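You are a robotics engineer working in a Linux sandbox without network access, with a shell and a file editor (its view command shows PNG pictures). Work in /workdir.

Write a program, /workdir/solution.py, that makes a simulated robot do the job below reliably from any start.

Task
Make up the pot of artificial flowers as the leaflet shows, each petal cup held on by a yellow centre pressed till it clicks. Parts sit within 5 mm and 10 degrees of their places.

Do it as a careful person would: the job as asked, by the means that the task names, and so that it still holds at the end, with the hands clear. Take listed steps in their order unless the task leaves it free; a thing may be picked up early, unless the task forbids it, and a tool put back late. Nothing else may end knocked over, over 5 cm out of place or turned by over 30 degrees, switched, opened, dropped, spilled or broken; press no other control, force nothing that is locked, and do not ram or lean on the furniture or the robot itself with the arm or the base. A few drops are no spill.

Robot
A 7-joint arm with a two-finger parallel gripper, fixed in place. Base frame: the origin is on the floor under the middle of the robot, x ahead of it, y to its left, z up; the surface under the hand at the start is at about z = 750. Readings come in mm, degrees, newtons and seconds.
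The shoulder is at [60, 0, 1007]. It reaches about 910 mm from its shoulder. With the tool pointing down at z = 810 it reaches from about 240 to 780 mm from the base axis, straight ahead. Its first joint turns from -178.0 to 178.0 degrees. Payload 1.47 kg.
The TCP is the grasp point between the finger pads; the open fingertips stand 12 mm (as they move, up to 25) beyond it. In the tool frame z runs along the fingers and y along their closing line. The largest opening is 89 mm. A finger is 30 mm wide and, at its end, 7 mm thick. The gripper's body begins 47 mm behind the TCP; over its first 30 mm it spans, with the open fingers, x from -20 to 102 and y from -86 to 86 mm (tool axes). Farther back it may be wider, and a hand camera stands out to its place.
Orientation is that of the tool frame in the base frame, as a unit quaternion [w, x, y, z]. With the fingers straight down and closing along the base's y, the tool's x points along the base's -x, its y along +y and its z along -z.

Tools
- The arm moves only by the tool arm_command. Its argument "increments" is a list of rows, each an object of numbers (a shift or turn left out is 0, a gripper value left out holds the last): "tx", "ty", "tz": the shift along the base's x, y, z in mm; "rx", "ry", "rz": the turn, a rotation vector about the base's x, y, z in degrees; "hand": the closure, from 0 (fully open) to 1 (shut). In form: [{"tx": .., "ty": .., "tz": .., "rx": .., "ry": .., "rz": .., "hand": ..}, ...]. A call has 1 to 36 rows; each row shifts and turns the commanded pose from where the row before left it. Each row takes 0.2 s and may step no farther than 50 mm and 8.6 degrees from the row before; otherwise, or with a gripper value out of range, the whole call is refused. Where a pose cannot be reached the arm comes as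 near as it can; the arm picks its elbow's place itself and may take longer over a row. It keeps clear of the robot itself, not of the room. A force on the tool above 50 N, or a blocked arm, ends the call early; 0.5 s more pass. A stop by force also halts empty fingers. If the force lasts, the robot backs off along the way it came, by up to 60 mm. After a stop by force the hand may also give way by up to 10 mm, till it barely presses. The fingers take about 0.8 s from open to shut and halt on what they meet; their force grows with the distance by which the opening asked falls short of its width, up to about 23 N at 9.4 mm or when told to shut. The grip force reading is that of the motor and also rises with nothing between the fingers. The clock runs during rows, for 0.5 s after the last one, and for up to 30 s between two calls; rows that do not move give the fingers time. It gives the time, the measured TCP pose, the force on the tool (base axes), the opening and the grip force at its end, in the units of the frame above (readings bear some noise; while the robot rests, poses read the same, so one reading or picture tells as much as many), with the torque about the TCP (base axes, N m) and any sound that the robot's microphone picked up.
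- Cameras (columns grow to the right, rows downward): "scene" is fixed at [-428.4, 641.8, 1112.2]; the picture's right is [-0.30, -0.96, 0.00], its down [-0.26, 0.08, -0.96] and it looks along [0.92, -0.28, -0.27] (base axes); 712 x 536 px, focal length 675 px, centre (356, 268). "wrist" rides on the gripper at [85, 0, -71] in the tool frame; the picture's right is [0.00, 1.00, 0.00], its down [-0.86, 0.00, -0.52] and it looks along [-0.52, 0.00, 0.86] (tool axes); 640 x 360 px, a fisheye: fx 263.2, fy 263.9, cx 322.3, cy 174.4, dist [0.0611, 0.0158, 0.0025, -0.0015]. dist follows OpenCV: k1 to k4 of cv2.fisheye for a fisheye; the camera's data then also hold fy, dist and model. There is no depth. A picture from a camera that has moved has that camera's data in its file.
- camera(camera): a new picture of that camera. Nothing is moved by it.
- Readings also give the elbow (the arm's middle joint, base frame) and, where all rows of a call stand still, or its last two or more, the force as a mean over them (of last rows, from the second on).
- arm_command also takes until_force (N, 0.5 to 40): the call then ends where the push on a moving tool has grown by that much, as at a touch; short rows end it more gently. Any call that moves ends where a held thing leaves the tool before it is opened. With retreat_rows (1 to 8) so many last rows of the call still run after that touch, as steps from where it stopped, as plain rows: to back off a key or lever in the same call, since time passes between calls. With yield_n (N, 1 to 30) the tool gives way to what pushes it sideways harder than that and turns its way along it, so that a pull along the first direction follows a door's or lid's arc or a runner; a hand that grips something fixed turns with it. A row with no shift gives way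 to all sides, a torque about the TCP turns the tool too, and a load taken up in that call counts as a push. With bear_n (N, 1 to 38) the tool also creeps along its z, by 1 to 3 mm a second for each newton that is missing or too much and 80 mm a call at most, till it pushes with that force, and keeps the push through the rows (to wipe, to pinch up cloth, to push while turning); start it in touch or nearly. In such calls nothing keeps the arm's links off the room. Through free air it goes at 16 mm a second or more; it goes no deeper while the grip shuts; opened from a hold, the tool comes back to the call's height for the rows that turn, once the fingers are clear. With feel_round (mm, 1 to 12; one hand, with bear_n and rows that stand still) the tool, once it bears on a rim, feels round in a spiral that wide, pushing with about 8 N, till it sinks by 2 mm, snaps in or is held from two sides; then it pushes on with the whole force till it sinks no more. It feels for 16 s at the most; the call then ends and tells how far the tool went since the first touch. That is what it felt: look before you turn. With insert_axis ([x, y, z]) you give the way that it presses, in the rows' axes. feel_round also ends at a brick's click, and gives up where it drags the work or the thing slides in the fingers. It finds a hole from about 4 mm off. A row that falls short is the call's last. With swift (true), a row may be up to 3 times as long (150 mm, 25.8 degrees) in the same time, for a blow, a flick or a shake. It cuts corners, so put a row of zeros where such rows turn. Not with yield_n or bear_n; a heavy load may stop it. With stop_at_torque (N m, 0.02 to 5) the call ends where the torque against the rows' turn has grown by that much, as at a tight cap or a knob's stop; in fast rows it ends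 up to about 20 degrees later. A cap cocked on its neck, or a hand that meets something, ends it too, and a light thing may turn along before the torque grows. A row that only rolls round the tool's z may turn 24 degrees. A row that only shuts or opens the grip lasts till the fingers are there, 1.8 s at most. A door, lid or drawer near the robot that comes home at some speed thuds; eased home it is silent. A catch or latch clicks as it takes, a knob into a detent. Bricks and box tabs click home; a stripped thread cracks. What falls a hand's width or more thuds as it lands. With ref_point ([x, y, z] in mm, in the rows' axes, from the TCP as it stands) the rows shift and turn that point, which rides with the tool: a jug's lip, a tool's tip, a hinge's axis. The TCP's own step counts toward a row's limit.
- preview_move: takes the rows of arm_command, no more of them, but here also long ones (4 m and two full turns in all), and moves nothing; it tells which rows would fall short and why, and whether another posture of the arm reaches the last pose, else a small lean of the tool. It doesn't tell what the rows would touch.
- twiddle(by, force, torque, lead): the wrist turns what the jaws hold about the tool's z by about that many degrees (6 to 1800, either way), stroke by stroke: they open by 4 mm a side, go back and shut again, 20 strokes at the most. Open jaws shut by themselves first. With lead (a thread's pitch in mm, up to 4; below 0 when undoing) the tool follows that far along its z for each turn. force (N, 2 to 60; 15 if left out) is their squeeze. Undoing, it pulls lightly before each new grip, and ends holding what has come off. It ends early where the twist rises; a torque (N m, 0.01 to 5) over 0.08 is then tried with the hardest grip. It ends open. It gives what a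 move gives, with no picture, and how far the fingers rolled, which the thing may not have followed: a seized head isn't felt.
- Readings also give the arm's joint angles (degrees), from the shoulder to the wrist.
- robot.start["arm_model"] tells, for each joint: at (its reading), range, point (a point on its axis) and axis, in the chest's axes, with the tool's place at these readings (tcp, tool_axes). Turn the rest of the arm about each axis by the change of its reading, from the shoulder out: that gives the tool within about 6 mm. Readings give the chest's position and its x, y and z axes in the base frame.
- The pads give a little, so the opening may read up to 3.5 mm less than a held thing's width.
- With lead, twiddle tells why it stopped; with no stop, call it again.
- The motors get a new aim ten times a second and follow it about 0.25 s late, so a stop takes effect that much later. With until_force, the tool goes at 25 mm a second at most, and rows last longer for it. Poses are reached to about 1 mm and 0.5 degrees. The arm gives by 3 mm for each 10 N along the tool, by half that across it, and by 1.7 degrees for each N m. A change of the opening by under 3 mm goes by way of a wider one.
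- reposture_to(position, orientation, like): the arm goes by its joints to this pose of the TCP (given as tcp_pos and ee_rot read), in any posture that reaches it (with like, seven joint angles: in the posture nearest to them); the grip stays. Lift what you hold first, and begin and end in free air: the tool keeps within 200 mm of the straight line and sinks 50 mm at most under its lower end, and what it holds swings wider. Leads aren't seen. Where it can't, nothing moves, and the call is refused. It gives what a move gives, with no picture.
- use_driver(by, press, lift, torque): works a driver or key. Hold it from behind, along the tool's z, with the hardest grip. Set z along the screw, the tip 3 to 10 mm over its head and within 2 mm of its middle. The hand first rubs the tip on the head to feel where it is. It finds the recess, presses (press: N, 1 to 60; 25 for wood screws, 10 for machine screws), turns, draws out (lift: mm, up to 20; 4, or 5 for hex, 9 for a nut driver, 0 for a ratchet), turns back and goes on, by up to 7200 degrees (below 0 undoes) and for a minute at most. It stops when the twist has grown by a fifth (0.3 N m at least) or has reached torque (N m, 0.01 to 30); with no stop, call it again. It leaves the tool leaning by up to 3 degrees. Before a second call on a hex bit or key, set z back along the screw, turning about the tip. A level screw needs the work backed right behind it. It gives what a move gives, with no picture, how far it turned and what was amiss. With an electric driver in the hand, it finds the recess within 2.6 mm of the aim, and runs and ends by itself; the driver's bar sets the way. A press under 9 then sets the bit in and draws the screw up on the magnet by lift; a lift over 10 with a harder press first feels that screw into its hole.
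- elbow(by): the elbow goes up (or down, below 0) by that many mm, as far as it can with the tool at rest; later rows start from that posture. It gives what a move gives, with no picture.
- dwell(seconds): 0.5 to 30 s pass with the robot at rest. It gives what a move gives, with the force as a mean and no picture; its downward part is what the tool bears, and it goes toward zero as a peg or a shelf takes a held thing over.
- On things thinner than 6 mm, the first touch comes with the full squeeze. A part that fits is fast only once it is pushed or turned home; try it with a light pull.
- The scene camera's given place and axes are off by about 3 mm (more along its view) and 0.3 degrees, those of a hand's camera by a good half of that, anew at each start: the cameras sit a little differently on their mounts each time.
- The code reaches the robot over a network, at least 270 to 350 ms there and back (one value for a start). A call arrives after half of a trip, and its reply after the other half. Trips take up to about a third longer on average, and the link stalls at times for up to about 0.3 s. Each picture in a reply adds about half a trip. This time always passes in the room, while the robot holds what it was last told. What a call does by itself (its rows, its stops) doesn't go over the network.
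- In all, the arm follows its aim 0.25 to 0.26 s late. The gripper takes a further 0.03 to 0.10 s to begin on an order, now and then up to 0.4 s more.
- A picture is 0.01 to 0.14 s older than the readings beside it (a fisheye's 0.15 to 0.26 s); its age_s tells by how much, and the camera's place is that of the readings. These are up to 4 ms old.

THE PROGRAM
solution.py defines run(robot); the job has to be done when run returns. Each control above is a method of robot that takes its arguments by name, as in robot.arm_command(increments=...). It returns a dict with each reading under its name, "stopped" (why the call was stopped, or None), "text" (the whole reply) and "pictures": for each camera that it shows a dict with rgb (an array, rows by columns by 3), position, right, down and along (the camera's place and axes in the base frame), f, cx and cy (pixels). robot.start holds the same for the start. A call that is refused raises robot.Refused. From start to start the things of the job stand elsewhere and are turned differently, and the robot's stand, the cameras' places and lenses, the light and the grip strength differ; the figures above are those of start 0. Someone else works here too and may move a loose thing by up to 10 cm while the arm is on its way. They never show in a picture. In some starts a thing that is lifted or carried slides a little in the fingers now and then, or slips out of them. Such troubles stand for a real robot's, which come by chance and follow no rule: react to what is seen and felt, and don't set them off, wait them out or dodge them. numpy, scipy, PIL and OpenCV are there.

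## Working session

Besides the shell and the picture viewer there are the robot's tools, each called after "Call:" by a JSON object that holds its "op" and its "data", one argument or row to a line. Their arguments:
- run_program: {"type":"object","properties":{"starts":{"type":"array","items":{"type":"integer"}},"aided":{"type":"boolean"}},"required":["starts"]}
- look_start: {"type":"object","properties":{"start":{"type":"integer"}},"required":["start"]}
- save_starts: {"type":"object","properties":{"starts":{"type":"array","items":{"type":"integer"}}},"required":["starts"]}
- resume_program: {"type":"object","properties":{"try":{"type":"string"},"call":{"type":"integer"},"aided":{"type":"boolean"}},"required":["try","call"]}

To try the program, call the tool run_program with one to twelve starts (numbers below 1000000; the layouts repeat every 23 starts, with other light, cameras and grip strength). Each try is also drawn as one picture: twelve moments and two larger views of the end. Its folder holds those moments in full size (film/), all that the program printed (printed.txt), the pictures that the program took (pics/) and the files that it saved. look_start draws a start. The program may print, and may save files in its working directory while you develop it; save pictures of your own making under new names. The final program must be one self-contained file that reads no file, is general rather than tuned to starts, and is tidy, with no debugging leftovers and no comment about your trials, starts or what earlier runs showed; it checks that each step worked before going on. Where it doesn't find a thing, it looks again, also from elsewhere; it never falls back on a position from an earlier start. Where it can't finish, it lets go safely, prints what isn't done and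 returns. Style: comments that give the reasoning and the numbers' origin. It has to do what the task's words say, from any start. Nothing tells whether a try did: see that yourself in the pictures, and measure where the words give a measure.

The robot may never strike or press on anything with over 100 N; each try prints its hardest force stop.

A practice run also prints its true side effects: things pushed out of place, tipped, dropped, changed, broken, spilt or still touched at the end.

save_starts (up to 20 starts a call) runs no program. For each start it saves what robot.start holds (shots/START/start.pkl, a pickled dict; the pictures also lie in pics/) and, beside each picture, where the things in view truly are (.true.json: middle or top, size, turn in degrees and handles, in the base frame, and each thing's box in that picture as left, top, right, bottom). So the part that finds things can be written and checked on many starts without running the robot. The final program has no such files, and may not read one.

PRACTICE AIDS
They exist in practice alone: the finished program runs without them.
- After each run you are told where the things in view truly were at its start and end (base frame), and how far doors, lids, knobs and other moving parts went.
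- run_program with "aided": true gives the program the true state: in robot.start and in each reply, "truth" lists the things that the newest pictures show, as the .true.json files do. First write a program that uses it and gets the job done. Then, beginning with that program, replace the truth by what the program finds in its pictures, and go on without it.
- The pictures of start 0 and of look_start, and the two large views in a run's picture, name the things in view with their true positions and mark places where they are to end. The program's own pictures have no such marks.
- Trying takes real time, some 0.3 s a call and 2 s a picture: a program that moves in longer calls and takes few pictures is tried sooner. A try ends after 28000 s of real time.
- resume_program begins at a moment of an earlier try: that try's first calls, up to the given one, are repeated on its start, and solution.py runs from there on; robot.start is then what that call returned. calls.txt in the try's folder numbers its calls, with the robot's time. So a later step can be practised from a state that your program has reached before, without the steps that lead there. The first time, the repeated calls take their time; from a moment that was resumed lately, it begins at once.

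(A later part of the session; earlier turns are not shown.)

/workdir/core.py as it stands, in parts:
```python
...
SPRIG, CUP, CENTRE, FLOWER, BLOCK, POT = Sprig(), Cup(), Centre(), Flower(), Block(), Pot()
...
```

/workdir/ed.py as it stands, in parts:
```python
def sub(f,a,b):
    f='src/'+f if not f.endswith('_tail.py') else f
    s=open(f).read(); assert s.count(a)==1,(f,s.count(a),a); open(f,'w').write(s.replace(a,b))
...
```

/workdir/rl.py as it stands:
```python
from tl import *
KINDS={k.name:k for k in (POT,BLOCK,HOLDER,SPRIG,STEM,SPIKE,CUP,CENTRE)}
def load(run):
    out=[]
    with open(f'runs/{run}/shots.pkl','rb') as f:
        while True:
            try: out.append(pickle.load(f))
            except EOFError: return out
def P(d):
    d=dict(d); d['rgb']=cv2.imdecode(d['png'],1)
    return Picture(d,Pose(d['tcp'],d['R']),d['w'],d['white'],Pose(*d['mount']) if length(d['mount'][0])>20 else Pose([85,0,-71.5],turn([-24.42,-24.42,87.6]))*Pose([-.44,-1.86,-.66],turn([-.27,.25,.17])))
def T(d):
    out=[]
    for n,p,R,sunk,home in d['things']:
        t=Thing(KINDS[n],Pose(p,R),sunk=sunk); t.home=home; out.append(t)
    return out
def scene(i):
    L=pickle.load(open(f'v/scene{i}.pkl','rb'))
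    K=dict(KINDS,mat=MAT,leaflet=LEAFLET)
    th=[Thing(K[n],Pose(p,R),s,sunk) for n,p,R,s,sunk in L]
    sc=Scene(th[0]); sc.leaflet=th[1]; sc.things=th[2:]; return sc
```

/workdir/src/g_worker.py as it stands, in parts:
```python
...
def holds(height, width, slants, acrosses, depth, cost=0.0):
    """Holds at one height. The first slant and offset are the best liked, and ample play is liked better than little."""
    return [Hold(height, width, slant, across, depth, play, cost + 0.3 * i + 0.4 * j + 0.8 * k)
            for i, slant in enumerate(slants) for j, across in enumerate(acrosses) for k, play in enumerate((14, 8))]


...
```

```bash
cd /workdir && cat src/g_worker.py
```

```text
# ---------------------------------------------------------------------------------------------------------- handling

class Hold:
    """A way to hold a part. The pads pinch it `height` above its foot, where it is `width` wide; that point lies
    `across` from the pads' middle line and `depth` from their tips. The foot points `slant` degrees off the fingers'
    direction, toward the camera. The fingers come and go `play` wider than the part."""

    def __init__(self, height, width, slant, across, depth, play, cost):
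        self.height, self.width, self.play, self.cost = height, width, play, cost
        self.pinch = np.array([across, 0, tip_reach(width) - depth])
        foot = np.array([sin(slant), 0, cos(slant)])
        self.pose = Pose(self.pinch + foot * height, frame(-foot, np.array([cos(slant), 0, -sin(slant)])))
        self.name = (height, slant, across, depth, play)  #dev


def holds(height, width, slants, acrosses, depth, cost=0.0):
    """Holds at one height. The first slant and offset are the best liked, and ample play is liked better than little."""
    return [Hold(height, width, slant, across, depth, play, cost + 0.3 * i + 0.4 * j + 0.8 * k)
            for i, slant in enumerate(slants) for j, across in enumerate(acrosses) for k, play in enumerate((14, 8))]


# To be put in, a part is held near its top, so that the fingers stay above what is in the pot already, and with its foot
# in the camera's view. A centre is pinched by its last 8 mm alone: deeper, the fingers would catch in the cup.
HOLDS = {
    BLOCK: holds(28, 58, (0,), (0, 10, -10), 6),
    SPRIG: holds(95, 12, (45, 55, 35, 65), (7, 0), 7),
    STEM: holds(110, 14, (0, 15, -15), (0,), 12) + holds(110, 14, (50, 60, 40), (-12,), 4, 1.0),
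    SPIKE: holds(155, 15, (0, 15, -15), (0,), 9) + holds(150, 15, (50, 60, 40), (-12,), 4, 1.0),
    CUP: holds(17, 48, (0,), (0,), 10) + holds(17, 48, (-10, -20), (0,), 10, 1.0),
    CENTRE: holds(20, 12.3, (0,), (0,), 3)}
# Holds that serve only to carry a part to a free spot, from where it can be taken as above.
SHIFTING_HOLDS = {
    BLOCK: holds(26, 58, (20, -20), (0,), 10),
    SPRIG: holds(95, 12, (77, 95, 60), (0, 9, -9), 5) + holds(30, 6, (77, 100, 55, 120), (0, -9), 4, 0.3)
    + holds(30, 6, (-77, -100, -55, -120), (0, 9), 4, 0.6) + holds(95, 12, (-77, -95, -60), (0, 9, -9), 5, 0.3)
    + holds(12, 6, (77, -77, 100, -100, 125, -125), (0,), 4, 1.0),
    STEM: holds(110, 14, (88, -88), (0, 10, -10), 5) + holds(65, 6, (88, -88), (0,), 2),
    SPIKE: holds(140, 15, (88, -88), (0, 10, -10), 5),
    CUP: holds(17, 48, (0, 15, -15, 30, -30, 45, -45), (0,), 10),
    CENTRE: holds(18, 12.3, (45, 55, 65), (-11.5,), 4) + holds(18, 12.3, (15, -15, 30, -30), (0,), 6)
    + holds(12, 12.3, (90, -90), (0, 10, -10), 4.5, 1.0)}


def tightness(gap, ample):
    """The cost of a gap: nothing if it is ample, and infinite under 1 mm."""
    return np.inf if gap < 1 else 5 * ramp(gap, ample, 1) ** 2


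def way_out(pose):
    """A standing part comes and goes along itself, a lying one straight up."""
    return pose.z if pose.z[2] > 0.7 else UP


def tools_round(kind, pose, held, step):
    """The tool's poses with a part at `pose`, rolled round the part's axis; `held` is the part in the tool frame. The
    fingers point downward by 20 degrees at the least."""
    if kind.round:
        pose = Pose(pose.p, frame(pose.z, UP if abs(pose.z[2]) < 0.995 else EAST))
    rolls, tool = pose.R @ turn(UP * np.arange(0, 360, step if kind.round else kind.symmetry)[:, None]), held.inverse()
    return [Pose(pose.p + axes @ tool.p, axes @ tool.R) for axes in rolls if axes[2] @ tool.z < -sin(20)]


class Worker:
    """Looks at things, picks them up and puts them down, clear of all else."""

    def __init__(self, robot):
        self.robot, self.arm = robot, Arm(robot)
        camera = robot.start["pictures"]["wrist"]
        self.mount = self.arm.pose.inverse() * Pose(camera["position"],
                                                    np.array([camera[axis] for axis in ("right", "down", "along")]).T)
        self.white = np.array([1.0, 1.0, 0.92])         # indoor light, until the mat has been seen
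        self.scene = None
        self.held = self.hold = self.in_hand = None     # the thing, how it was taken, its pose in the tool frame
        self.failed_grasps = []

    # ---- moving

    def gap(self, room, tool):
        gap = room.hand_gap(tool, self.arm.opening)
        return min(gap, room.part_gap(self.held.kind, tool * self.in_hand)) if self.held else gap

    def cheapest(self, options, penalty, away=None):
        """The best of (cost, tool pose, ...) options, with reach and `penalty(option)` added: (cost, option). The pose
        has to be in reach also when it is shifted by `away(option)`."""
        best, options = (np.inf, None), sorted(options, key=lambda option: option[0])
        while options and options[0][0] < best[0]:
            some, options = options[:60], options[60:]
            tools = [option[1] for option in some] + [option[1].moved(away(option)) for option in some if away]
            costs = [option[0] for option in some] + self.arm.reach.solve(tools)[1].reshape(-1, len(some)).max(0)
            for number in np.argsort(costs):
                if costs[number] >= best[0]:
                    break
                best = min(best, (costs[number] + penalty(some[number]), some[number]), key=lambda b: b[0])
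        return best

    def detour(self, tool):
        """A small cost for leaning the tool and for turning it far from how it stands."""
        cosines = np.clip([-tool.z[2], (np.sum(tool.R * self.arm.aim.R) - 1) / 2], -1, 1)
        return np.degrees(np.arccos(cosines)) @ [1 / 70, 1 / 250]

    def clear_route(self, start, goal):
        """The first route that is in reach and 14 mm clear, or near its ends as clear as they are."""
        room = Room(self.scene, [self.held])
        ends = [(end.p, min(self.gap(room, end) - 2, 14)) for end in (start, goal)]
        for route in routes(start, goal):
            poses = [pose for a, b, spin in route for pose in leg(a, b, 12, 5, spin, eased=False)]
            needs = [min([14] + [gap for at, gap in ends if length(pose.p - at) < 130]) for pose in poses]
            if all(self.gap(room, pose) >= need for pose, need in zip(poses, needs)):
                joints, costs = self.arm.reach.solve(poses)
                started = np.isfinite(costs).argmax()
                if np.isfinite(costs[started:]).all() and started < 8 and \
                        np.abs(np.diff(joints[started:], axis=0)).max(initial=0) < 25:
                    return route
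        return None

    def travel(self, goal):
        """Goes to a pose by a clear route; where the arm falls short, once more from its plain posture."""
        arm = self.arm
        for _ in range(2):
            route = self.clear_route(arm.aim, goal)
            if route:
                poses = [pose for a, b, spin in route if spin is not None or length(b.p - a.p) > 1
                         for pose in leg(a, b, 45, 8.3, spin)]
                if not arm.follow(poses + [goal]):
                    raise Setback(f"the arm was stopped: {arm.stopped}")
                if length(arm.pose.p - goal.p) > 2.5:
                    arm.aim = arm.pose
                    if length(arm.pose.p - goal.p) < 15:
                        arm.straight(goal)
                if length(arm.pose.p - goal.p) < 4 and length(turn_vector(arm.pose.R @ goal.R.T)) < 2:
                    return
            log("travel: reposture", bool(route), goal.p, arm.pose.p, arm.joints)  #dev
            self.stand_over(bearing(goal.p))
        raise Setback("there is no clear way there")

    def stand_over(self, toward):
        """Rises above all that is on the table (the leaflet ends at z = 1020) and takes the plain posture, looking down
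        on the table at that bearing."""
        arm = self.arm
        arm.aim = arm.pose
        height = 1110 + (self.held.kind.height if self.held else 0) / 2
        if arm.pose.p[2] < height:
            arm.straight(arm.aim.moved(UP * min(height - arm.pose.p[2], 100)), 40)
            level = arm.pose.p[:2] * np.clip(length(arm.pose.p[:2]), 380, 620) / length(arm.pose.p[:2])
            arm.straight(Pose([*level, height], arm.aim.R), 40)
        arm.swing_to(Pose(heading(toward) * 510 + UP * height, tool_axes(heading(toward - 90) * 24, toward)))

    # ---- looking

    def picture(self):
        """A picture with the arm at rest, since it is a quarter of a second older than the pose read with it."""
        for _ in range(3):
            before = self.arm.pose
            reply = self.robot.camera(camera="wrist")
            self.arm.note(reply)
            if length(self.arm.pose.p - before.p) < 0.4:
                break
            log("picture again", self.arm.pose.p - before.p)  #dev
        self.arm.check_hold()
        return Picture(reply["pictures"]["wrist"], self.arm.pose, self.arm.opening, self.white, self.mount)

    def look(self, target, distance, slant, sides, yaw=None):
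        """A picture of a point from about that distance and slant, from one of the bearings `sides`. The point shows
        above the fingers; with a part in them, above that too."""
        pitch = CAMERA_PITCH - (22 if self.held else 8)
        options = []
        for farther, steeper, aside in [(0, 0, 0), (0, 0, 25), (0, 0, -25), (0, 12, 0), (50, 0, 0), (60, 15, 40),
                                        (60, 15, -40), (130, slant, 0)]:
            for side in sides:
                out = leaning(max(slant - steeper, 0), side + aside)
                for facing in np.arange(0, 360, 30.0):
                    axes = frame(-out, heading(facing)) @ turn([0, pitch, 0])
                    tool = Pose(target + out * (distance + farther) - axes @ CAMERA_AT, axes)
                    cost = farther / 40 + steeper / 12 + abs(aside) / 35 + self.detour(tool)
                    options.append((cost + (0 if yaw is None else abs(wrap(facing - yaw)) / 20), tool))
        room = Room(self.scene, [self.held])
        _, best = self.cheapest(options, lambda option: tightness(self.gap(room, option[1]) - 9, 10))
        if best is None:
            raise Setback("there is no clear place to look from")
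        self.travel(best[1])
        return self.picture()

    def survey(self, spread=0.0, shift=0.0):
        """Eight pictures from 330 mm over the mat, in two rows; they overlap so that several show each place."""
        mat, pictures = self.scene.mat.pose, []
        spots = [(-140, y) for y in (300, 100, -100, -300)] + [(50, y) for y in (-300, -100, 100, 300)]
        if mat.to_local(self.arm.pose.p)[1] < 0:
            spots = [(x, -y) for x, y in spots]
        for x, y in spots:
            options = []
            for lean in (24, 16, 8, 32, 0):
                for inward in (0, 0.15, 0.3, 0.5):
                    axes = tool_axes(heading(mat.yaw - 90) * lean, mat.yaw)
                    at = mat.to_world(np.array([x + np.sign(x) * spread, y + shift, 0]) * (1 - inward) + UP * 330)
                    options.append((abs(lean - 24) / 16 + inward * 5, Pose(at - axes @ CAMERA_AT, axes)))
            room = Room(self.scene, [self.held])
            _, best = self.cheapest(options, lambda option: tightness(self.gap(room, option[1]) - 9, 10))
            if best:
                self.travel(best[1])
                pictures.append(self.picture())
        return pictures

    def inspect(self, thing):
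        """Fits a loose thing anew in a close picture: a lying one from its side, a cup from above its opening."""
        kind, toward = thing.kind, bearing(thing.pose.z)
        lying = thing.tilt > 45 and kind is not CUP
        if lying and kind is CENTRE:
            return self.inspect_ends(thing)
        sides = toward + np.array([90, -90]) if lying else np.arange(0, 360, 60.0)
        if kind is CUP and thing.tilt > 15:
            sides = [toward]
        slant = {CUP: min(thing.tilt, 30) + 8, BLOCK: 15, POT: 5}.get(kind, 30)
        picture = self.look(thing.pose.along(kind.height * 0.6), 125 + kind.height * 0.5, slant, sides)
        self.refit(thing, picture, 1.0)

    def inspect_ends(self, centre):
        """A lying centre looks much alike either way round, so it is seen from both ends, for its socket."""
        toward, flipped = bearing(centre.pose.z), Thing(CENTRE, centre.pose * Pose(UP * CENTRE.height, turn(EAST * 180)))
        for side in (toward + 180, toward):
            self.refit(centre, self.look(centre.middle, 135, 45, [side]), 1.0)
        views = centre.views[-2:]
        if fit(flipped, views, self.scene.rest_moves(flipped, 0.7)) > match(centre, views):
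            centre.pose = flipped.pose
        log("ends", centre, flipped, match(centre, views))  #dev

    def refit(self, thing, picture, size):
        """Fits a loose thing in a new picture and its last views. If that picture does not bear it out, the thing has
        moved or was mistaken, and is sought round about in that picture alone."""
        scene, kind, before = self.scene, thing.kind, thing.pose
        thing.views = thing.views[:1] + thing.views[1:][-1:] + [picture]
        moves = scene.rest_moves(thing, size)
        if thing.sunk:
            moves = np.r_[shifts(1.5, np.eye(3)[:2]), turns(0.7, np.eye(3)[:2]), shifts(0.7, UP)]
        fit(thing, thing.views, moves)
        if kind is SPRIG and match(thing, [picture]) < 0.8:
            other = scene.explain(kind, thing.middle, thing.views)
            if other and other.score > thing.score + 0.03 and length(other.middle - thing.middle) < 35:
                thing.pose, thing.score = other.pose, other.score
        log("refit", thing, "moved", thing.pose.p - before.p, "scores", [match(thing, [p]) for p in thing.views])  #dev
        if match(thing, [picture]) < 0.85 * LEAST_SCORE[kind]:
            thing.pose = before
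            raise Lost(thing, f"the {kind.name} is no longer where it was")

    # ---- planning

    def placing(self, kind, in_hand, opening, seats, without):
        """The best tool pose that puts a part so held on one of the (cost, pose) seats: (cost, (cost, tool, seat))."""
        room = Room(self.scene, without)
        options = [(cost + angle(tool.z, -UP) / 50 + self.facing_cost(kind, tool, seat), tool, seat)
                   for cost, seat in seats for tool in tools_round(kind, seat, in_hand, 15.0)]

        def penalty(option):
            _, tool, seat = option
            return tightness(min(room.hand_gap(tool.moved(way_out(seat) * up), opening) for up in (0, 25, 55)), 10)
        return self.cheapest(options, penalty, lambda option: way_out(option[2]) * 55)

    @staticmethod
    def facing_cost(kind, tool, seat):
        """A lying part is laid down with the pads level. From over the pot's middle, the camera sees the head of a
        leaning stem against the plain mat."""
        if seat.z[2] < 0.7:
            return abs(tool.R[2, 1]) * 5
        return angle(tool.R[:, 0], -seat.z * [1, 1, 0]) / 70 if kind in (CUP, CENTRE) and seat.z[2] < 0.999 else 0.0

    def picking(self, thing, choices, afterward=lambda hold: 0.0, without=None):
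        """The best grasp of a thing, counting what each hold costs `afterward`: (cost, (cost, tool, hold))."""
        room, options, later = Room(self.scene, [thing, without]), [], {}
        for hold in choices:
            for tool in tools_round(thing.kind, thing.pose, hold.pose, 10.0):
                tried = sum(length(tool.p - old.p) < 8 and length(turn_vector(tool.R @ old.R.T)) < 25
                            for old in self.failed_grasps)
                options.append((hold.cost + self.detour(tool) + abs(tool.R[2, 1]) * 3 + 3 * tried, tool, hold))

        def penalty(option):
            _, tool, hold = option
            gap = room.hand_gap(tool, hold.width)
            for back in (0, 15, 30, 50):
                if gap >= 1:
                    gap = min(gap, room.hand_gap(tool.moved(-tool.z * back), hold.width + hold.play))
            if gap < 1:
                return np.inf
            if hold not in later:
                later[hold] = afterward(hold)
            return tightness(gap, 8) + later[hold]
        return self.cheapest(options, penalty, lambda option: -option[1].z * 50)

    def free_seats(self, thing):
        """Poses on the mat's freest spots in which a part can rest and be taken again: (cost, pose)."""
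        kind, mat = thing.kind, self.scene.mat.pose
        room = Room(self.scene, [thing])
        spots = level_grid(mat, *(np.arange(40 - h, h - 39, 12.0) for h in MAT_HALF)).reshape(-1, 3)
        free = np.minimum(cKDTree(room.balls[:, :2]).query(spots[:, :2])[0], 70)
        free -= np.abs(length(spots[:, :2]) - 500) / 15
        seats = []
        for _ in range(7):
            spot = spots[free.argmax()]
            free[length(spots - spot) < 55] = -np.inf
            for tilt, _, _ in RESTS[kind] if kind is CENTRE else RESTS[kind][:1]:
                for toward in bearing(-spot) + np.array([0, 35, -35, 70, -70, 105, -105] if tilt else [0]):
                    axes = frame(leaning(tilt, toward), UP if tilt else heading(toward))
                    pose = Pose(spot - axes[:, 2] * kind.height / 2, axes)
                    pose.p[2] += MAT_Z - (pose.to_world(kind.balls[:, :3])[:, 2] - kind.balls[:, 3]).min()
                    cost = tightness(room.part_gap(kind, pose.moved(UP * 12)) - 4, 12)
                    if kind is CENTRE and tilt:
                        # It will have to be taken once more, to be stood up.
                        cost += 5 + abs(wrap(toward - bearing(-spot))) / 50
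                    elif cost < np.inf:
                        cost += self.picking(Thing(kind, pose), HOLDS[kind], without=thing)[0]
                    seats.append((cost, pose))
        return sorted((seat for seat in seats if seat[0] < np.inf), key=lambda seat: seat[0])[:16]

    @staticmethod
    def aligned(kind, tool, in_hand, pose):
        """The tool pose nearest to `tool` that has the part at `pose`, but for a turn that changes nothing."""
        now = tool * in_hand
        turned = swing(now.z, pose.z)
        if not kind.round:
            turned = turn(pose.z * wrap(pose.yaw - bearing(turned @ now.R[:, 0]), kind.symmetry)) @ turned
        return Pose(pose.p - turned @ tool.R @ in_hand.p, turned @ tool.R)

    # ---- taking and leaving

    def grasp(self, thing, tool, hold):
        """Takes a thing, lifts it clear and measures it in the fingers. A last picture from 45 mm off shows whether it
        is still there."""
        arm, kind = self.arm, thing.kind
        arm.grip(hold.width + hold.play)
        self.travel(tool.moved(-tool.z * 45))
        self.refit(thing, self.picture(), 0.5)
        tool = self.aligned(kind, tool, hold.pose, thing.pose)
        near, back = tool.moved(-tool.z * 4), tool.moved(-tool.z * 45)
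        self.failed_grasps.append(tool)
        if not arm.feel(back, 3, 3) or not arm.feel(near, 4, 3):
            arm.straight(back)
            raise Setback(f"a finger met something on its way to the {kind.name}")
        arm.settle(near, hold.pinch, tool.z, 1.0)
        touched = not arm.feel(tool, 1.5, 3) and length(arm.pose.p - tool.p) > 2
        if not touched:
            arm.grip(0)
        log("grasp", hold.name, "width", arm.opening, "force", arm.force, "err", arm.pose.p - tool.p)  #dev
        if touched or abs(arm.opening - hold.width) > 4:
            arm.grip(hold.width + hold.play)
            arm.straight(back)
            raise Setback(f"the fingers missed the {kind.name}")
        self.failed_grasps.pop()
        self.held, self.hold, arm.holding = thing, hold, True
        # Shutting centres the part between the pads and lines it up with them.
        seen = arm.pose.inverse() * thing.pose
        axes = swing(seen.z, seen.z * [1, 0, 1]) @ seen.R
        self.in_hand = Pose(seen.along(hold.height) * [1, 0, 1] - axes[:, 2] * hold.height, axes)
        self.lift()

    def lift(self):
        """Draws the held part out of its holder, or lifts it the way that clears its neighbours best."""
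        arm, thing = self.arm, self.held
        way = thing.pose.z * (thing.sunk + 14)
        if not thing.sunk:
            room, ways = Room(self.scene, [thing]), [UP] + list(leaning(40, np.arange(0, 360, 45.0)))
            gaps = [np.mean([min(self.gap(room, arm.aim.moved(way * far)), 6) for far in (12, 25, 40)]) for way in ways]
            way = ways[np.argmax(gaps - 1.5 * np.sign(np.arange(len(ways))))] * (25 if gaps[0] > 5 else 45)
        thing.sunk, thing.views = 0.0, []
        if not arm.feel(arm.aim.moved(way), 4, 8):
            raise Setback(f"the {thing.kind.name} is caught")

    def measure_held(self, picture):
        """Fits the held part in a picture; False where its foot does not stand out from what is behind it. The camera
        lies in the plane between the pads, so of a slide in that plane it sees only the part across its view."""
        tool, kind, pinch = picture.tool, self.held.kind, picture.tool.to_world(self.hold.pinch)
        y = tool.R[:, 1]
        slide, sideways = unit(np.cross(y, pinch - picture.camera.p)), np.cross(y, (tool * self.in_hand).z)
        tries = []
        for size in (1.0, 5.0):
            moves = np.r_[shifts(0.8 * size, slide), turns(1.5 * size, y), shifts(0.4, y), turns(1.0, sideways)]
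            if not kind.round:
                moves = np.r_[moves, turns(1.5, tool.z), shifts(0.5 * size, tool.z)]
            tries.append(Thing(kind, tool * self.in_hand))
            fit(tries[-1], [picture], moves, pinch, (2 + 2 * size, 2.0, 1.0))
        best = tries[1] if tries[1].score > tries[0].score + 0.08 else tries[0]
        now = tool.inverse() * best.pose
        foot = Thing(kind, best.pose)
        foot.edges = lambda eye, slack: (lambda edges: edges.only(edges.inner[:, 2] < 8))(best.edges(eye, slack))
        shows = match(foot, [picture]) if kind.height > 100 else 1.0
        log("held", best, "foot", now.p - self.in_hand.p, "turn", angle(now.z, self.in_hand.z), [t.score for t in tries], "shows", shows)  #dev
        if best.score < 0.3 or shows < 0.5:
            return False
        self.in_hand = now
        return True

    def release(self, play):
        """Opens by `play`, and draws the fingers off along the part and back."""
        arm, thing = self.arm, self.held
        thing.pose = arm.pose * self.in_hand
        self.held, arm.holding = None, False
        arm.grip(arm.opening + play)
        away = unit(way_out(thing.pose) - arm.aim.z)
        arm.feel(arm.aim.moved(away * 16), 4, 3)
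        arm.straight(arm.aim.moved(away * 29))

    def put_down(self, seats=None):
        """Sets the held part down by feel on a free spot of the mat."""
        arm, thing = self.arm, self.held
        _, best = self.placing(thing.kind, self.in_hand, self.hold.width + 8, seats or self.free_seats(thing), [thing])
        if best is None:
            raise Setback(f"there is no free spot for the {thing.kind.name}")
        _, tool, seat = best
        self.travel(tool.moved(UP * 25))
        if arm.feel(tool.moved(UP * 7), 4, 2):
            arm.feel(tool.moved(-UP * 8), 1.2, 1.5)
        log("put down", thing.kind.name, seat.p, "at", (arm.pose.p - tool.p), arm.stopped)  #dev
        self.release(8)
        thing.pose = Pose(thing.pose.p * [1, 1, 0] + UP * seat.p[2], seat.R)
        picture = self.picture()
        settled = self.scene.explain(thing.kind, thing.middle, [picture])
        if not settled or settled.score < LEAST_SCORE[thing.kind]:
            raise Lost(thing, f"the {thing.kind.name} is not where it was put")
        thing.pose, thing.views = settled.pose, [picture]
```

```bash
cd /workdir && cat src/h_job.py dev_tail.py t_plan.py build.py
```

```text
# ---------------------------------------------------------------------------------------------------------- the job

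COUNTS = {POT: 1, BLOCK: 1, HOLDER: 9, SPRIG: 4, STEM: 4, SPIKE: 1, CUP: 4, CENTRE: 4}
# The leaflet's steps: each kind, and the block's holes that its parts go into or stand over.
STEPS = [(BLOCK, Block.MIDDLE), (SPRIG, Block.CORNERS), (STEM, Block.SIDES), (CUP, Block.SIDES),
         (CENTRE, Block.SIDES), (SPIKE, Block.MIDDLE)]
ON_STEM = {CUP: STEM, CENTRE: CUP}              # what has to be there first


class Joint:
    """How a part goes home: its `way` from the first touch to its seat, how far off it may be and still `enter`, the
    `force` that tells a stop, the `step` of a row while it feels its way, and the `play` that frees the fingers."""

    def __init__(self, way, enter, force, step, play):
        self.way, self.enter, self.force, self.step, self.play = way, enter, force, step, play

    def misses(self):
        """Where to try, in the tool's x and y: on the spot, then round it; first along x, where the camera is least sure."""
        ring = [(0, 0), (0, 0), (1, 0), (-1, 0), (0, 1), (0, -1), (1.6, 1), (-1.6, -1), (1.6, -1), (-1.6, 1)]
        return np.array(ring) * self.enter


# Pocket 60.5 for a block of 58; holes of 7.9 for feet that taper to 2.6; sockets of 4.5 for pins that taper to 2.2.
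JOINTS = {BLOCK: Joint(16.0, 1.3, 7.0, 1.2, 8.0), SPRIG: Joint(29.0, 2.3, 3.0, 1.5, 10.0),
          STEM: Joint(28.0, 2.3, 3.0, 1.5, 12.0), SPIKE: Joint(28.0, 2.3, 3.0, 1.5, 12.0),
          CUP: Joint(15.0, 1.1, 2.5, 0.8, 10.0), CENTRE: Joint(9.0, 1.1, 3.0, 0.6, 4.5)}


class Job(Worker):
    """Makes up the pot. A place is a kind of part and a hole of the block."""

    def part_at(self, kind, hole):
        return next((thing for thing in self.scene.all(kind) if thing.home == hole), None)

    # ---- getting to know the table

    def find_table(self):
        pictures = []
        for toward in (25, -15, 65, -55, 105):
            self.stand_over(toward)
            pictures.append(self.picture())
            mat = find_mat(pictures)
            if mat:
                break
        else:
            raise Setback("the mat with the parts is not to be seen")
        self.white = mat_colour(pictures, mat)
        self.scene = scene = Scene(mat)
        for picture in pictures:
            picture.classify(self.white)
        scene.find_leaflet(pictures)
        pictures += self.survey()
        fit(mat, pictures, level_moves(3, 0.7))
        scene.find_leaflet(pictures)
        self.take_stock(pictures)
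        self.need(POT)
        self.calibrate(self.need(BLOCK)[0])
        for picture in pictures:
            picture.camera = picture.tool * self.mount
        scene.things = scene.all(BLOCK)
        self.take_stock(pictures)

    def take_stock(self, pictures):
        """Looks in the pictures for every thing that is missing from what is known."""
        scene = self.scene
        for kind, count in COUNTS.items():
            if kind is STEM and len(scene.all(STEM) + scene.all(SPIKE)) < COUNTS[STEM] + COUNTS[SPIKE]:
                scene.find_standing(pictures)
            if len(scene.all(kind)) < count:
                scene.find(kind, pictures, count - len(scene.all(kind)))
        log("stock", *[thing for thing in scene.things if any(view in pictures for view in thing.views)])  #dev

    def calibrate(self, block):
        """Finds how the camera sits on its mount: seen with the hand turned and leaned in different ways, the block's
        holes have to come out at the same places."""
        away, pictures = bearing(block.middle), block.views[:2]
        for slant, side, yaw in ((15, 0, 0), (20, 90, 90), (35, 0, 0), (20, -90, -90), (25, 90, -60)):
            pictures.append(self.look(block.middle, 150, slant, [away + side], away + yaw))
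        mouths = np.array([BLOCK.hole(key).p for key in Block.CORNERS + Block.SIDES])
        seen = []
        for picture in pictures:
            alone = Thing(BLOCK, block.pose)
            if fit(alone, [picture], np.r_[shifts(3), turns(1.5)], slacks=(4.0, 2.0, 1.2, 1.0), pull=0.001) > 0.6:
                seen.append((picture, picture.project(alone.pose.to_world(mouths))))

        def unpack(guess):
            return (self.mount * Pose(guess[:3], turn(guess[3:6])),
                    flat_pose(block.pose.p + guess[6:9], block.pose.yaw + guess[9]))

        def errors(guess):
            mount, pose = unpack(guess)
            off = [picture.pixels((picture.tool * mount).to_local(pose.to_world(mouths))) - pixels
                   for picture, pixels in seen]
            # Pixels are good to about 0.3; the mount to 2 mm and 0.2 degrees, by the robot's description.
            return np.r_[np.ravel(off) / 0.3, guess[:3] / 2, guess[3:6] / 0.2]
        result = least_squares(lambda guess: errors(guess - 10), np.full(10, 10.0), diff_step=0.003, loss="soft_l1")
        log("calibrate", len(seen), result.x - 10, "rms", np.sqrt(np.mean(result.fun ** 2)), block)  #dev
        self.mount, block.pose = unpack(result.x - 10)
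        for picture in pictures:
            picture.camera = picture.tool * self.mount
        block.views = pictures[-2:]

    def need(self, kind):
        """The loose things of a kind; if none is known, they are looked for anew, from other places each time."""
        for spread, shift in ((70, 0), (30, 70), (-40, -70)):
            if not self.scene.loose(kind):
                self.take_stock(self.survey(spread, shift))
        if not self.scene.loose(kind):
            raise Setback(f"no {kind.name} is to be found")
        return self.scene.loose(kind)

    def search(self, thing):
        """Looks for a thing that has gone, first round where it was and then all over the table."""
        scene, kind = self.scene, thing.kind
        known, spot = len(scene.all(kind)), np.r_[thing.middle[:2], MAT_Z]
        scene.things.remove(thing)
        self.take_stock([self.look(spot, 290, 18, [bearing(spot) + side]) for side in (60, -60)])
        if len(scene.all(kind)) < known:
            self.take_stock(self.survey(50))

    # ---- the places

    def seat(self, kind, hole):
        """The pose of a part that is home in a place."""
        if kind is BLOCK:
            return self.need(POT)[0].pose * Pose(UP * Pot.POCKET_FLOOR)
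        if kind in ON_STEM:
            return self.part_at(STEM, hole).pose * Pose(UP * (CUP_SEAT if kind is CUP else CENTRE_SEAT))
        return self.scene.all(BLOCK)[0].pose * BLOCK.hole(hole) * Pose(-UP * JOINTS[kind].way)

    def carriers(self, kind, hole):
        """What the fingers come close to by design: the pot round the block, the flower under a cup or a centre."""
        if kind is BLOCK:
            return self.scene.all(POT)
        return [self.part_at(below, hole) for below in (STEM, CUP) if kind in ON_STEM]

    def track_pot(self, pictures):
        """Fits the pot, or the block once it is in, and moves all that is in the pot along with it. The pot seldom
        moves, so what is known stands unless the pictures suit another pose clearly better."""
        pot = self.scene.all(POT)[0]
        lead = self.part_at(BLOCK, (0, 0)) or pot
        seen = Thing(lead.kind, lead.pose)
        before, score = match(seen, pictures), fit(seen, pictures, level_moves(1.5, 1.2))
        log("track", seen, seen.pose.p - lead.pose.p, wrap(seen.pose.yaw - lead.pose.yaw), before)  #dev
        if score > max(before + 0.05, 0.3):
            change = seen.pose * lead.pose.inverse()
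            for thing in self.scene.things:
                if thing is pot or thing.home is not None:
                    thing.pose = change * thing.pose

    def track_stem(self, hole, pictures):
        """Fits a stem, which leans loosely in its hole, and moves its cup along with it."""
        stem, cup = self.part_at(STEM, hole), self.part_at(CUP, hole)
        seen = Thing(FLOWER if cup else STEM, stem.pose, sunk=85.0)
        moves = np.r_[turns(1.5, stem.pose.R.T[:2]), shifts(0.5 if len(pictures) > 1 else 0.05, stem.pose.z)]
        score = fit(seen, pictures, moves, stem.pose.along(stem.sunk / 2))
        log("stem", seen, "tip moved", seen.pose.along(126) - stem.pose.along(126), [match(seen, [p]) for p in pictures])  #dev
        if score < 0.2:
            raise Setback("the stem is not where it was")
        stem.pose = seen.pose
        if cup:
            cup.pose = self.seat(CUP, hole)

    # ---- one part

    def fetch(self, kind, hole):
        """Picks up the loose part that is easiest to take to the place. One that cannot be taken there as it lies is
        first carried to a free spot."""
        def inserting(hold):
            seats = [(0.0, self.seat(kind, hole))]
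            return self.placing(kind, hold.pose, hold.width + 8, seats, [thing, *self.carriers(kind, hole)])[0]

        def shifting(hold):
            return self.placing(kind, hold.pose, hold.width + 8, spots, [thing])[0]

        for _ in range(3):
            plans = []
            for thing in self.need(kind):
                plans.append((min(self.picking(thing, HOLDS[kind], inserting)[0],
                                  8 + self.picking(thing, SHIFTING_HOLDS[kind])[0]), thing))
            thing = min(plans, key=lambda plan: plan[0])[1]
            self.inspect(thing)
            cost, direct = self.picking(thing, HOLDS[kind], inserting)
            log("fetch", thing, "cost", cost, [plan[0] for plan in plans])  #dev
            if cost > 9:
                spots = self.free_seats(thing)
                shift_cost, shift = self.picking(thing, SHIFTING_HOLDS[kind] + HOLDS[kind], shifting)
                log("shift", shift_cost, len(spots))  #dev
                if shift_cost + 2 < cost:
                    self.grasp(thing, *shift[1:])
                    self.measure_held(self.picture())
                    self.put_down(spots)
                    continue
            if direct is None:
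                break
            self.grasp(thing, *direct[1:])
            return self.measure_clearly()
        raise Setback(f"the {kind.name} cannot be grasped where it is")

    def measure_clearly(self):
        """Measures the held part where it is, else over the freest spot of the mat."""
        if self.measure_held(self.picture()):
            return
        arm, room = self.arm, Room(self.scene, [self.held])
        spots = level_grid(self.scene.mat.pose, *(np.arange(30 - h, h - 29, 20.0) for h in MAT_HALF)).reshape(-1, 3)
        free = cKDTree(room.balls[:, :2]).query(spots[:, :2])[0]
        options = []
        for spot in spots[np.argsort(-free)[:40]]:
            axes = tool_axes(0 * UP, bearing(spot))
            sight = axes @ unit(self.in_hand.p - CAMERA_AT)
            options += [(far / 100 + length(spot - arm.pose.p) / 300, Pose(spot - sight * far - axes @ self.in_hand.p, axes))
                        for far in (60, 120, 200)]
        _, best = self.cheapest(options, lambda option: tightness(self.gap(room, option[1]) - 9, 10))
        if best:
            self.travel(best[1])
        if not self.measure_held(self.picture()):
            raise Setback(f"the {self.held.kind.name} does not show in the fingers")

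    def push(self, kind, tool, seat):
        """Sets the held part over its place and pushes it in by feel. True if it came home: a centre clicks, the
        others come to a stop at their full depth."""
        arm, joint = self.arm, JOINTS[kind]
        over = tool.moved(seat.z * (joint.way + 3))
        if arm.feel(over, 4, joint.force):
            arm.settle(over, self.in_hand.p, seat.z, joint.enter / 3)
            arm.feel(tool.moved(-seat.z * 6), joint.step, joint.force)
        foot = seat.to_local(arm.pose.to_world(self.in_hand.p))
        log("push", kind.name, "foot", (arm.pose.R.T @ seat.R @ foot)[:2], foot[2], "force", arm.pose.R.T @ arm.force, bool(arm.stopped), [l for l in arm.text.split("\n") if "heard" in l])  #dev
        if "snap" in arm.text if kind is CENTRE else arm.stopped and foot[2] < 3:
            return True
        arm.feel(arm.aim.moved(seat.z * max(joint.way + 8 - foot[2], 1)), 4, 10)
        return False

    def insert(self, kind, hole):
        """Takes the held part to its place, and tries until it is home."""
        joint, thing, pictures = JOINTS[kind], self.held, []
        seat = self.seat(kind, hole)
        _, best = self.placing(kind, self.in_hand, self.hold.width + 8, [(0.0, seat)],
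                               [thing, *self.carriers(kind, hole)])
        if best is None:
            raise Setback(f"the {kind.name} cannot be put in as it is held")
        tool = best[1]
        if kind is BLOCK:
            pictures = [self.look(self.scene.all(POT)[0].middle, 200, 5, [bearing(tool.R[:, 0])])]
        elif kind in ON_STEM:
            pictures = [self.look(seat.p, 150, 25, bearing(tool.R[:, 0]) + np.array([80, -80]))]
        for miss in joint.misses():
            self.travel(tool.moved(seat.z * (joint.way + (30 if kind in ON_STEM else 18))))
            pictures.append(self.picture())
            if kind in ON_STEM:
                self.track_stem(hole, pictures)
            else:
                self.track_pot(pictures)
            self.measure_held(pictures[-1])
            seat, pictures = self.seat(kind, hole), []
            tool = self.aligned(kind, tool, self.in_hand, seat)
            across = frame(seat.z, tool.R[:, 0])[:, :2] @ miss
            if self.push(kind, tool.moved(across), seat):
                self.release(joint.play)
                thing.home, thing.pose = hole, seat
                thing.sunk = joint.way if kind in (SPRIG, STEM, SPIKE) else 0.0
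                return
        raise Setback(f"the {kind.name} does not go in")

    def check(self, kind, hole):
        """Looks whether the part stands in its place now that the fingers are off it."""
        picture, thing = self.picture(), self.part_at(kind, hole)
        if kind in ON_STEM:
            self.track_stem(hole, [picture])
            thing.pose = self.seat(kind, hole)
        elif kind is BLOCK:
            self.track_pot([picture])
        else:
            fit(thing, [picture], turns(2.5, thing.pose.R.T[:2]), thing.pose.along(thing.sunk / 2))
        log("check", thing, match(thing, [picture]))  #dev
        if match(thing, [picture]) < 0.2:
            raise Lost(thing, f"the {kind.name} did not stay in its place")

    def recover(self, setback):
        """Empties the hand after a setback, and finds again what has gone."""
        arm = self.arm
        lost = setback.thing if isinstance(setback, Lost) else None
        if self.held and arm.holding:
            self.put_down()
        elif self.held:
            lost, lost_at, self.held = self.held, arm.pose * self.in_hand, None
            lost.pose = lost_at
        if lost:
            self.search(lost)

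    def fill(self, kind, hole):
        """Gets a part into a place, with a few fresh starts after setbacks."""
        setback = None
        for _ in range(7):
            log("==", kind.name, hole)  #dev
            try:
                if setback:
                    self.recover(setback)
                self.fetch(kind, hole)
                self.insert(kind, hole)
                self.check(kind, hole)
                return
            except Setback as why:
                print(f"{kind.name}: {why}")
                setback = why

    def make_up(self):
        self.find_table()
        for kind, holes in STEPS:
            for hole in holes:
                if kind is BLOCK or self.part_at(*((ON_STEM[kind], hole) if kind in ON_STEM else (BLOCK, (0, 0)))):
                    self.fill(kind, hole)
        self.stand_over(bearing(self.scene.mat.pose.p))


def run(robot):
    Job(robot).make_up()


# ---- dev only
import pickle,time,traceback,os
_L=open('log.txt','w'); _N=[0]; _META=[]; _J=[None]
def _f(x):
    if isinstance(x,Thing): return '<%s %s t%.1f b%.0f s%.2f>'%(x.kind.name.split()[-1],_f(x.pose.along(x.kind.height/2)),x.tilt,bearing(x.pose.z) if x.kind.round else x.pose.yaw,x.score)
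    if isinstance(x,(float,np.floating)): return '%.2f'%x
    if isinstance(x,np.ndarray): return '['+' '.join('%.1f'%v if x.size<4 else '%.2f'%v for v in x.ravel())+']'
    if isinstance(x,(list,tuple)): return '('+' '.join(map(_f,x))+')'
    return str(x)
def log(*a): _L.write('c%d p%d '%(_N[0],len(_META)-1)+' '.join(map(_f,a))+'\n'); _L.flush()
_print=print
def print(*a): log('PRINT',*a); _print(*a)
class _R:
    def __init__(s,r): s.r=r; s.start=r.start; s.Refused=r.Refused; s.truth=None
    def __getattr__(s,n):
        def f(**k):
            o=getattr(s.r,n)(**k); _N[0]+=1
            if n=='camera': s.truth=o.get('truth'); s.last=o['pictures'][k['camera']]
            ex=[l for l in o['text'].split('\n') if l and not l.startswith(('clock','tcp_pos','ee_rot','wrist_force','moment','width','grasp_force','joint','elbow','chest','mean force'))] if n!='camera' else []
            if ex and not ('until_force' in k and len(ex)==1 and o['stopped'] and 'left' not in ex[0]): log('   >>',ex)
            return o
        return f
_pic=Worker.picture
def _picture(s):
    p=_pic(s); d={k:v for k,v in s.robot.last.items() if k!='rgb'}
    d.update(tcp=p.tool.p,R=p.tool.R,w=s.arm.opening,white=s.white,mount=(s.mount.p,s.mount.R),truth=s.robot.truth,png=cv2.imencode('.png',p.rgb)[1],
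        things=[(t.kind.name,)+((lambda q:(q.p,q.R))(p.tool*s.in_hand if t is s.held else t.pose))+(t.sunk,t.home) for t in (s.scene.things if s.scene else [])])
    _META.append(1)
    with open('shots.pkl','ab') as f: pickle.dump(d,f)
    return p
Worker.picture=_picture
_run=run
def run(robot):
    t0=time.time()
    try: _run(_R(robot))
    except Exception: log(traceback.format_exc()); raise
    finally: log('END cpu %.0f real %.0f'%(time.process_time(),time.time()-t0))
from rl import *
import sys
st0=pickle.load(open('shots/7/start.pkl','rb'))
class Fake:
    def __init__(s): 
        s.start=st0; s.p=Pose([460,200,1110],tool_axes(heading(-65)*24,25)); s.w=88.9; s.t=0; s.job=None
    def reply(s):
        x,y,z,w=Rotation.from_matrix(s.p.R).as_quat()
        return {'ee_rot':[w,x,y,z],'tcp_pos':s.p.p,'width':s.w,'joint angles':[0]*7,'wrist_force':[0,0,0],'stopped':None,'text':''}
    def arm_command(s,increments,**k):
        for r in increments:
            s.p=Pose(s.p.p+[r.get(a,0) for a in('tx','ty','tz')],turn([r.get(a,0) for a in('rx','ry','rz')])@s.p.R)
            if 'hand' in r: s.w=88.9*(1-r['hand']) if r['hand']<1 else s.gw
        s.t+=.2*len(increments)+.9; return s.reply()
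    def reposture_to(s,position,orientation,like):
        w,x,y,z=orientation; s.p=Pose(position,Rotation.from_quat([x,y,z,w]).as_matrix()); s.t+=4; return s.reply()
OUT=[]
class J(Job):
    def picture(s): s.robot.t+=.6; return None
    def refit(s,*a): pass
    def inspect_ends(s,c):
        for side in (180,0): s.look(c.middle,135,45,[bearing(c.pose.z)+side])
    def measure_held(s,p): return True
    def track_pot(s,p): pass
    def track_stem(s,h,p): pass
    def check(s,k,h):
        t=s.part_at(k,h)
        if k is STEM: t.pose=Pose(t.pose.p,frame(leaning(19,bearing(t.pose.z))))
    def grasp(s,t,tool,hold): s.robot.gw=hold.width; OUT.append('%s'%(hold.name[:3],) if hold not in HOLDS[t.kind][:2] else ''); super().grasp(t,tool,hold)
    def push(s,kind,tool,seat): s.arm.feel(tool,1.5,3); return True
    def find_table(s): s.arm.note(s.robot.reply()); s.arm.aim=s.arm.pose
    def need(s,k):
        if not s.scene.loose(k): raise Setback('none')
        return s.scene.loose(k)
    def put_down(s,seats=None):
        t=s.held; s.scene.explain=lambda *a: Thing(t.kind,t.pose); super().put_down(seats); OUT.append('->t%d'%t.tilt)
def lg(*a):
    if a[0]=='==': OUT.append('|'+a[1].split()[-1][:3])
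    if a[0]=='fetch': OUT.append('%.1f'%a[3])
    if a[0]=='shift': OUT.append('SHIFT%.1f/%d'%a[1:3])
    if a[0].startswith('travel'): OUT.append('REPOSTURE')
core.log=lg; core.print=lambda s: OUT.append('!!'+s)
if __name__=='__main__':
  for i in map(int,sys.argv[1:]):
    OUT.clear(); t0=time.process_time(); r=Fake(); j=J(r); j.scene=scene(i)
    for c in j.scene.all(CENTRE):
        if c.tilt>45 and j.scene.beyond_mat(c.pose.p)>j.scene.beyond_mat(c.pose.along(25)): c.pose=c.pose*Pose(UP*25,turn(EAST*180))
    for c in j.scene.all(CUP):
        if j.scene.beyond_mat(c.pose.p)<-10: c.pose=Pose([*c.pose.p[:2],758])
    j.make_up()
    print(i,'cpu %.0f robot %.0f'%(time.process_time()-t0,r.t),' '.join(o for o in OUT if o),flush=True)
import glob,sys
src=''.join(open(f).read() for f in sorted(glob.glob('/workdir/src/*.py')))
open('/workdir/core.py','w').write(src)
if len(sys.argv)>1:
    if sys.argv[1]=='dev': src+=open('/workdir/dev_tail.py').read()
    else: src=''.join(l for l in src.splitlines(True) if not l.rstrip().endswith('#dev'))
    open('/workdir/solution.py','w').write(src)
print(len(src.splitlines()),'lines')
```

```bash
cd /workdir && cat ed.py rl.py tl.py | head -90 && python - <<'E'
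from ed import *
sub('src/g_worker.py',"    CENTRE: holds(20, 12.3, (0,), (0,), 3)}","    CENTRE: holds(20, 12.3, (0,), (0,), 3) + holds(20, 12.3, (-10, -20), (-8,), 3, 1.0)}")
E
python build.py dev && timeout 500 python t_plan.py 7 0 3 | cut -c1-700
```

```text
def sub(f,a,b):
    f='src/'+f if not f.endswith('_tail.py') else f
    s=open(f).read(); assert s.count(a)==1,(f,s.count(a),a); open(f,'w').write(s.replace(a,b))
def between(f,a,b,new):
    f='src/'+f; s=open(f).read(); i=s.index(a); j=s.index(b,i) if b else len(s); open(f,'w').write(s[:i]+new+s[j:])
from tl import *
KINDS={k.name:k for k in (POT,BLOCK,HOLDER,SPRIG,STEM,SPIKE,CUP,CENTRE)}
def load(run):
    out=[]
    with open(f'runs/{run}/shots.pkl','rb') as f:
        while True:
            try: out.append(pickle.load(f))
            except EOFError: return out
def P(d):
    d=dict(d); d['rgb']=cv2.imdecode(d['png'],1)
    return Picture(d,Pose(d['tcp'],d['R']),d['w'],d['white'],Pose(*d['mount']) if length(d['mount'][0])>20 else Pose([85,0,-71.5],turn([-24.42,-24.42,87.6]))*Pose([-.44,-1.86,-.66],turn([-.27,.25,.17])))
def T(d):
    out=[]
    for n,p,R,sunk,home in d['things']:
        t=Thing(KINDS[n],Pose(p,R),sunk=sunk); t.home=home; out.append(t)
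    return out
def scene(i):
    L=pickle.load(open(f'v/scene{i}.pkl','rb'))
    K=dict(KINDS,mat=MAT,leaflet=LEAFLET)
    th=[Thing(K[n],Pose(p,R),s,sunk) for n,p,R,s,sunk in L]
    sc=Scene(th[0]); sc.leaflet=th[1]; sc.things=th[2:]; return sc
from core import *
import core,pickle,time
from tools_truth import truth
from lib0 import save,plane,onz,facing
def shots(i): return pickle.load(open(f'runs/{"015" if i<12 else "016"}_start{i}/shots.pkl','rb'))
def given(P): return Pose(P['tcp'],P['R']).inverse()*Pose(P['position'],np.array([P['right'],P['down'],P['along']]).T)
def pic(P,white=(1,1,.92),mount=None): return Picture(P,Pose(P['tcp'],P['R']),P.get('w',88.8),white,given(P)*(mount or Pose([0,0,0])))
def draw(p,things,scale=2,box=None,slack=0.):
    im=cv2.resize(np.clip((p.rgb/255.)**.75*255,0,255).astype(np.uint8),None,fx=scale,fy=scale,interpolation=cv2.INTER_CUBIC)
    for t in things:
        eye=p.camera.p; pose=Pose(t.pose.p,frame(t.pose.z,eye-t.pose.p)) if t.kind.round else t.pose
        e=t.edges(pose.to_local(eye),.3); X=pose.to_world((e.inner+e.outer)/2)
        for (u,v),s in zip((p.project(X)+.5)*scale-.5,p.shows(X)):
            if abs(u)<9999 and abs(v)<9999: cv2.circle(im,(int(round(u)),int(round(v))),1,(255,0,255) if s else (0,128,255),-1)
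    if box is not None:
        u,v=(p.project(np.array(box[0],float))*scale).astype(int); h=box[1]*scale
        im=np.pad(im,((3*h,3*h),(3*h,3*h),(0,0)))[np.clip(v,-h,im.shape[0]+h)+2*h:,np.clip(u,-h,im.shape[1]+h)+2*h:][:2*h,:2*h]
    return np.ascontiguousarray(im)
def sheet(ims,n,name='v/a.png'):
    h=max(i.shape[0] for i in ims); w=max(i.shape[1] for i in ims)
    ims=[np.pad(i,((0,h-i.shape[0]+2),(0,w-i.shape[1]+2),(0,0))) for i in ims]
    while len(ims)%n: ims.append(ims[0]*0)
    save(name,np.vstack([np.hstack(ims[k:k+n]) for k in range(0,len(ims),n)]))
def label(im,t): cv2.putText(im,str(t),(3,14),0,.5,(255,255,0),1); return im
1820 lines
7 cpu 31 robot 903 |blo 0.2 |spr 1.2 |spr inf SHIFT1.4/16 (95, -77, 0) ->t78 1.2 |spr inf SHIFT3.0/16 (30, 77, 0) ->t78 1.2 |spr inf SHIFT5.7/16 (12, -77, 0) ->t78 1.3 |ste 0.4 |ste 0.4 |ste 0.4 |ste 0.4 |cup 0.7 |cup 0.7 |cup 2.7 |cup REPOSTURE inf SHIFT1.6/7 (17, 15, 0) REPOSTURE ->t0 0.9 |cen 0.7 |cen 0.7 |cen 0.7 |cen 0.9 |spi 0.0
0 cpu 36 robot 1477 |blo 0.4 |spr 1.2 |spr 1.3 |spr 2.1 (95, 65, 7) |spr 5.2 (95, 65, 0) |ste 0.4 REPOSTURE |ste 0.5 |ste 1.3 (110, 15, 0) |ste 1.2 (110, 15, 0) |cup 3.4 (17, -10, 0) |cup 0.7 |cup 0.8 |cup 6.0 (17, -20, 0) |cen inf SHIFT0.1/16 ->t0 inf SHIFT0.1/16 ->t0 inf SHIFT0.1/16 ->t0 !!flower centre: the flower centre cannot be grasped where it is |cen inf SHIFT0.1/16 ->t0 inf SHIFT0.1/16 ->t0 inf SHIFT0.1/16 ->t0 !!flower centre: the flower centre cannot be grasped where it is |cen inf SHIFT0.1/16 ->t0 inf SHIFT0.1/16 ->t0 inf SHIFT0.1/16 ->t0 !!flower centre: the flower centre cannot be grasped where it is |cen inf SHIFT0.1/16 ->t0 inf SHIFT0.1/16 ->t0 inf SHIFT0.1/16 ->t0 !!flower c
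3 cpu 15 robot 843 |blo 0.0 |spr 1.1 |spr 1.5 (95, 55, 7) |spr 3.0 (95, 55, 0) |spr inf SHIFT1.6/16 (30, -77, 0) ->t78 1.3 |ste 0.4 |ste 0.4 |ste 0.4 |ste 0.4 |cup 0.8 |cup 0.7 |cup 0.7 |cup 9.6 SHIFT1.5/7 (17, 15, 0) ->t0 0.7 |cen 0.8 |cen 0.7 |cen 0.7 |cen 0.9 |spi 0.0Traceback (most recent call last):
  File "<stdin>", line 2, in <module>
  File "/workdir/ed.py", line 3, in sub
    s=open(f).read(); assert s.count(a)==1,(f,s.count(a),a); open(f,'w').write(s.replace(a,b))
      ~~~~^^^
FileNotFoundError: [Errno 2] No such file or directory: 'src/src/g_worker.py'
```

```bash
cd /workdir && python - <<'E'
from ed import *
sub('g_worker.py',"    CENTRE: holds(20, 12.3, (0,), (0,), 3)}","    CENTRE: holds(20, 12.3, (0,), (0,), 3) + holds(20, 12.3, (-10, -20), (-8,), 3, 1.0)}")
E
python build.py dev
```

```text
1820 lines
```

Call:
{"op": "run_program", "data": {
  "starts": [7]
}}

```text
start 7: the program crashed; ended at 7 s after 4 calls; force stops 0; side effects: none; picture: runs/021_start7/film.png
truly, at the start (base frame, mm): square pot middle [508.0, 107.0, 791.0], turned -90.0 degrees; stem block middle [336.0, 138.0, 775.0], turned 46.0 degrees; flower stem middle [584.0, 227.0, 825.0], turned -90.0 degrees; petal cup middle [478.0, 1.0, 770.0], turned -2.0 degrees; flower stem middle [584.0, 282.0, 825.0], turned -90.0 degrees; petal cup middle [475.0, -83.0, 770.0], turned 158.0 degrees; flower stem middle [584.0, 337.0, 825.0], turned -90.0 degrees; petal cup middle [396.0, 30.0, 770.0], turned -108.0 degrees; flower stem middle [584.0, 392.0, 825.0], turned -90.0 degrees; petal cup middle [337.0, -120.0, 770.0], turned -47.0 degrees; leaf sprig middle [666.0, -36.0, 768.0], turned 102.0 degrees; leaf sprig middle [520.0, 445.0, 768.0], turned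 148.0 degrees; leaf sprig middle [447.0, 307.0, 773.0], turned -8.0 degrees; leaf sprig middle [369.0, 279.0, 776.0], turned -165.0 degrees; bud spike middle [568.0, -53.0, 848.0], turned -90.0 degrees; flower centre middle [593.0, -142.0, 770.0], turned 75.0 degrees
truly, at the end (base frame, mm): square pot middle [508.0, 107.0, 791.0], turned -90.0 degrees; stem block middle [336.0, 138.0, 775.0], turned 46.0 degrees; flower stem middle [584.0, 227.0, 825.0], turned -90.0 degrees; petal cup middle [478.0, 1.0, 770.0], turned -2.0 degrees; flower stem middle [584.0, 282.0, 825.0], turned -90.0 degrees; petal cup middle [475.0, -83.0, 770.0], turned 158.0 degrees; flower stem middle [584.0, 337.0, 825.0], turned -90.0 degrees; petal cup middle [396.0, 30.0, 770.0], turned -108.0 degrees; flower stem middle [584.0, 392.0, 825.0], turned -90.0 degrees; petal cup middle [337.0, -120.0, 770.0], turned -47.0 degrees; leaf sprig middle [666.0, -36.0, 768.0], turned 102.0 degrees; leaf sprig middle [520.0, 445.0, 768.0], turned 148.0 degrees; leaf sprig middle [447.0, 307.0, 773.0], turned -8.0 degrees; leaf sprig middle [369.0, 279.0, 776.0], turned -165.0 degrees; bud spike middle [568.0, -53.0, 848.0], turned -90.0 degrees; flower centre middle [593.0, -142.0, 770.0], turned 75.0 degrees
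Traceback (most recent call last):
  File "solution.py", line 1818, in run
    try: _run(_R(robot))
         ~~~~^^^^^^^^^^^
  File "solution.py", line 1781, in run
    Job(robot).make_up()
    ~~~~~~~~~~~~~~~~~~^^
  File "solution.py", line 1772, in make_up
    self.find_table()
    ~~~~~~~~~~~~~~~^^
  File "solution.py", line 1505, in find_table
    pictures.append(self.picture())
                    ~~~~~~~~~~~~^^
  File "solution.py", line 1808, in _picture
    p=_pic(s); d={k:v for k,v in s.robot.last.items() if k!='rgb'}
  File "solution.py", line 1201, in picture
    self.arm.note(reply)
    ~~~~~~~~~~~~~^^^^^^^
  File "solution.py", line 923, in note
    w, x, y, z = reply["ee_rot"]
                 ~~~~~^^^^^^^^^^
KeyError: 'ee_rot'
```

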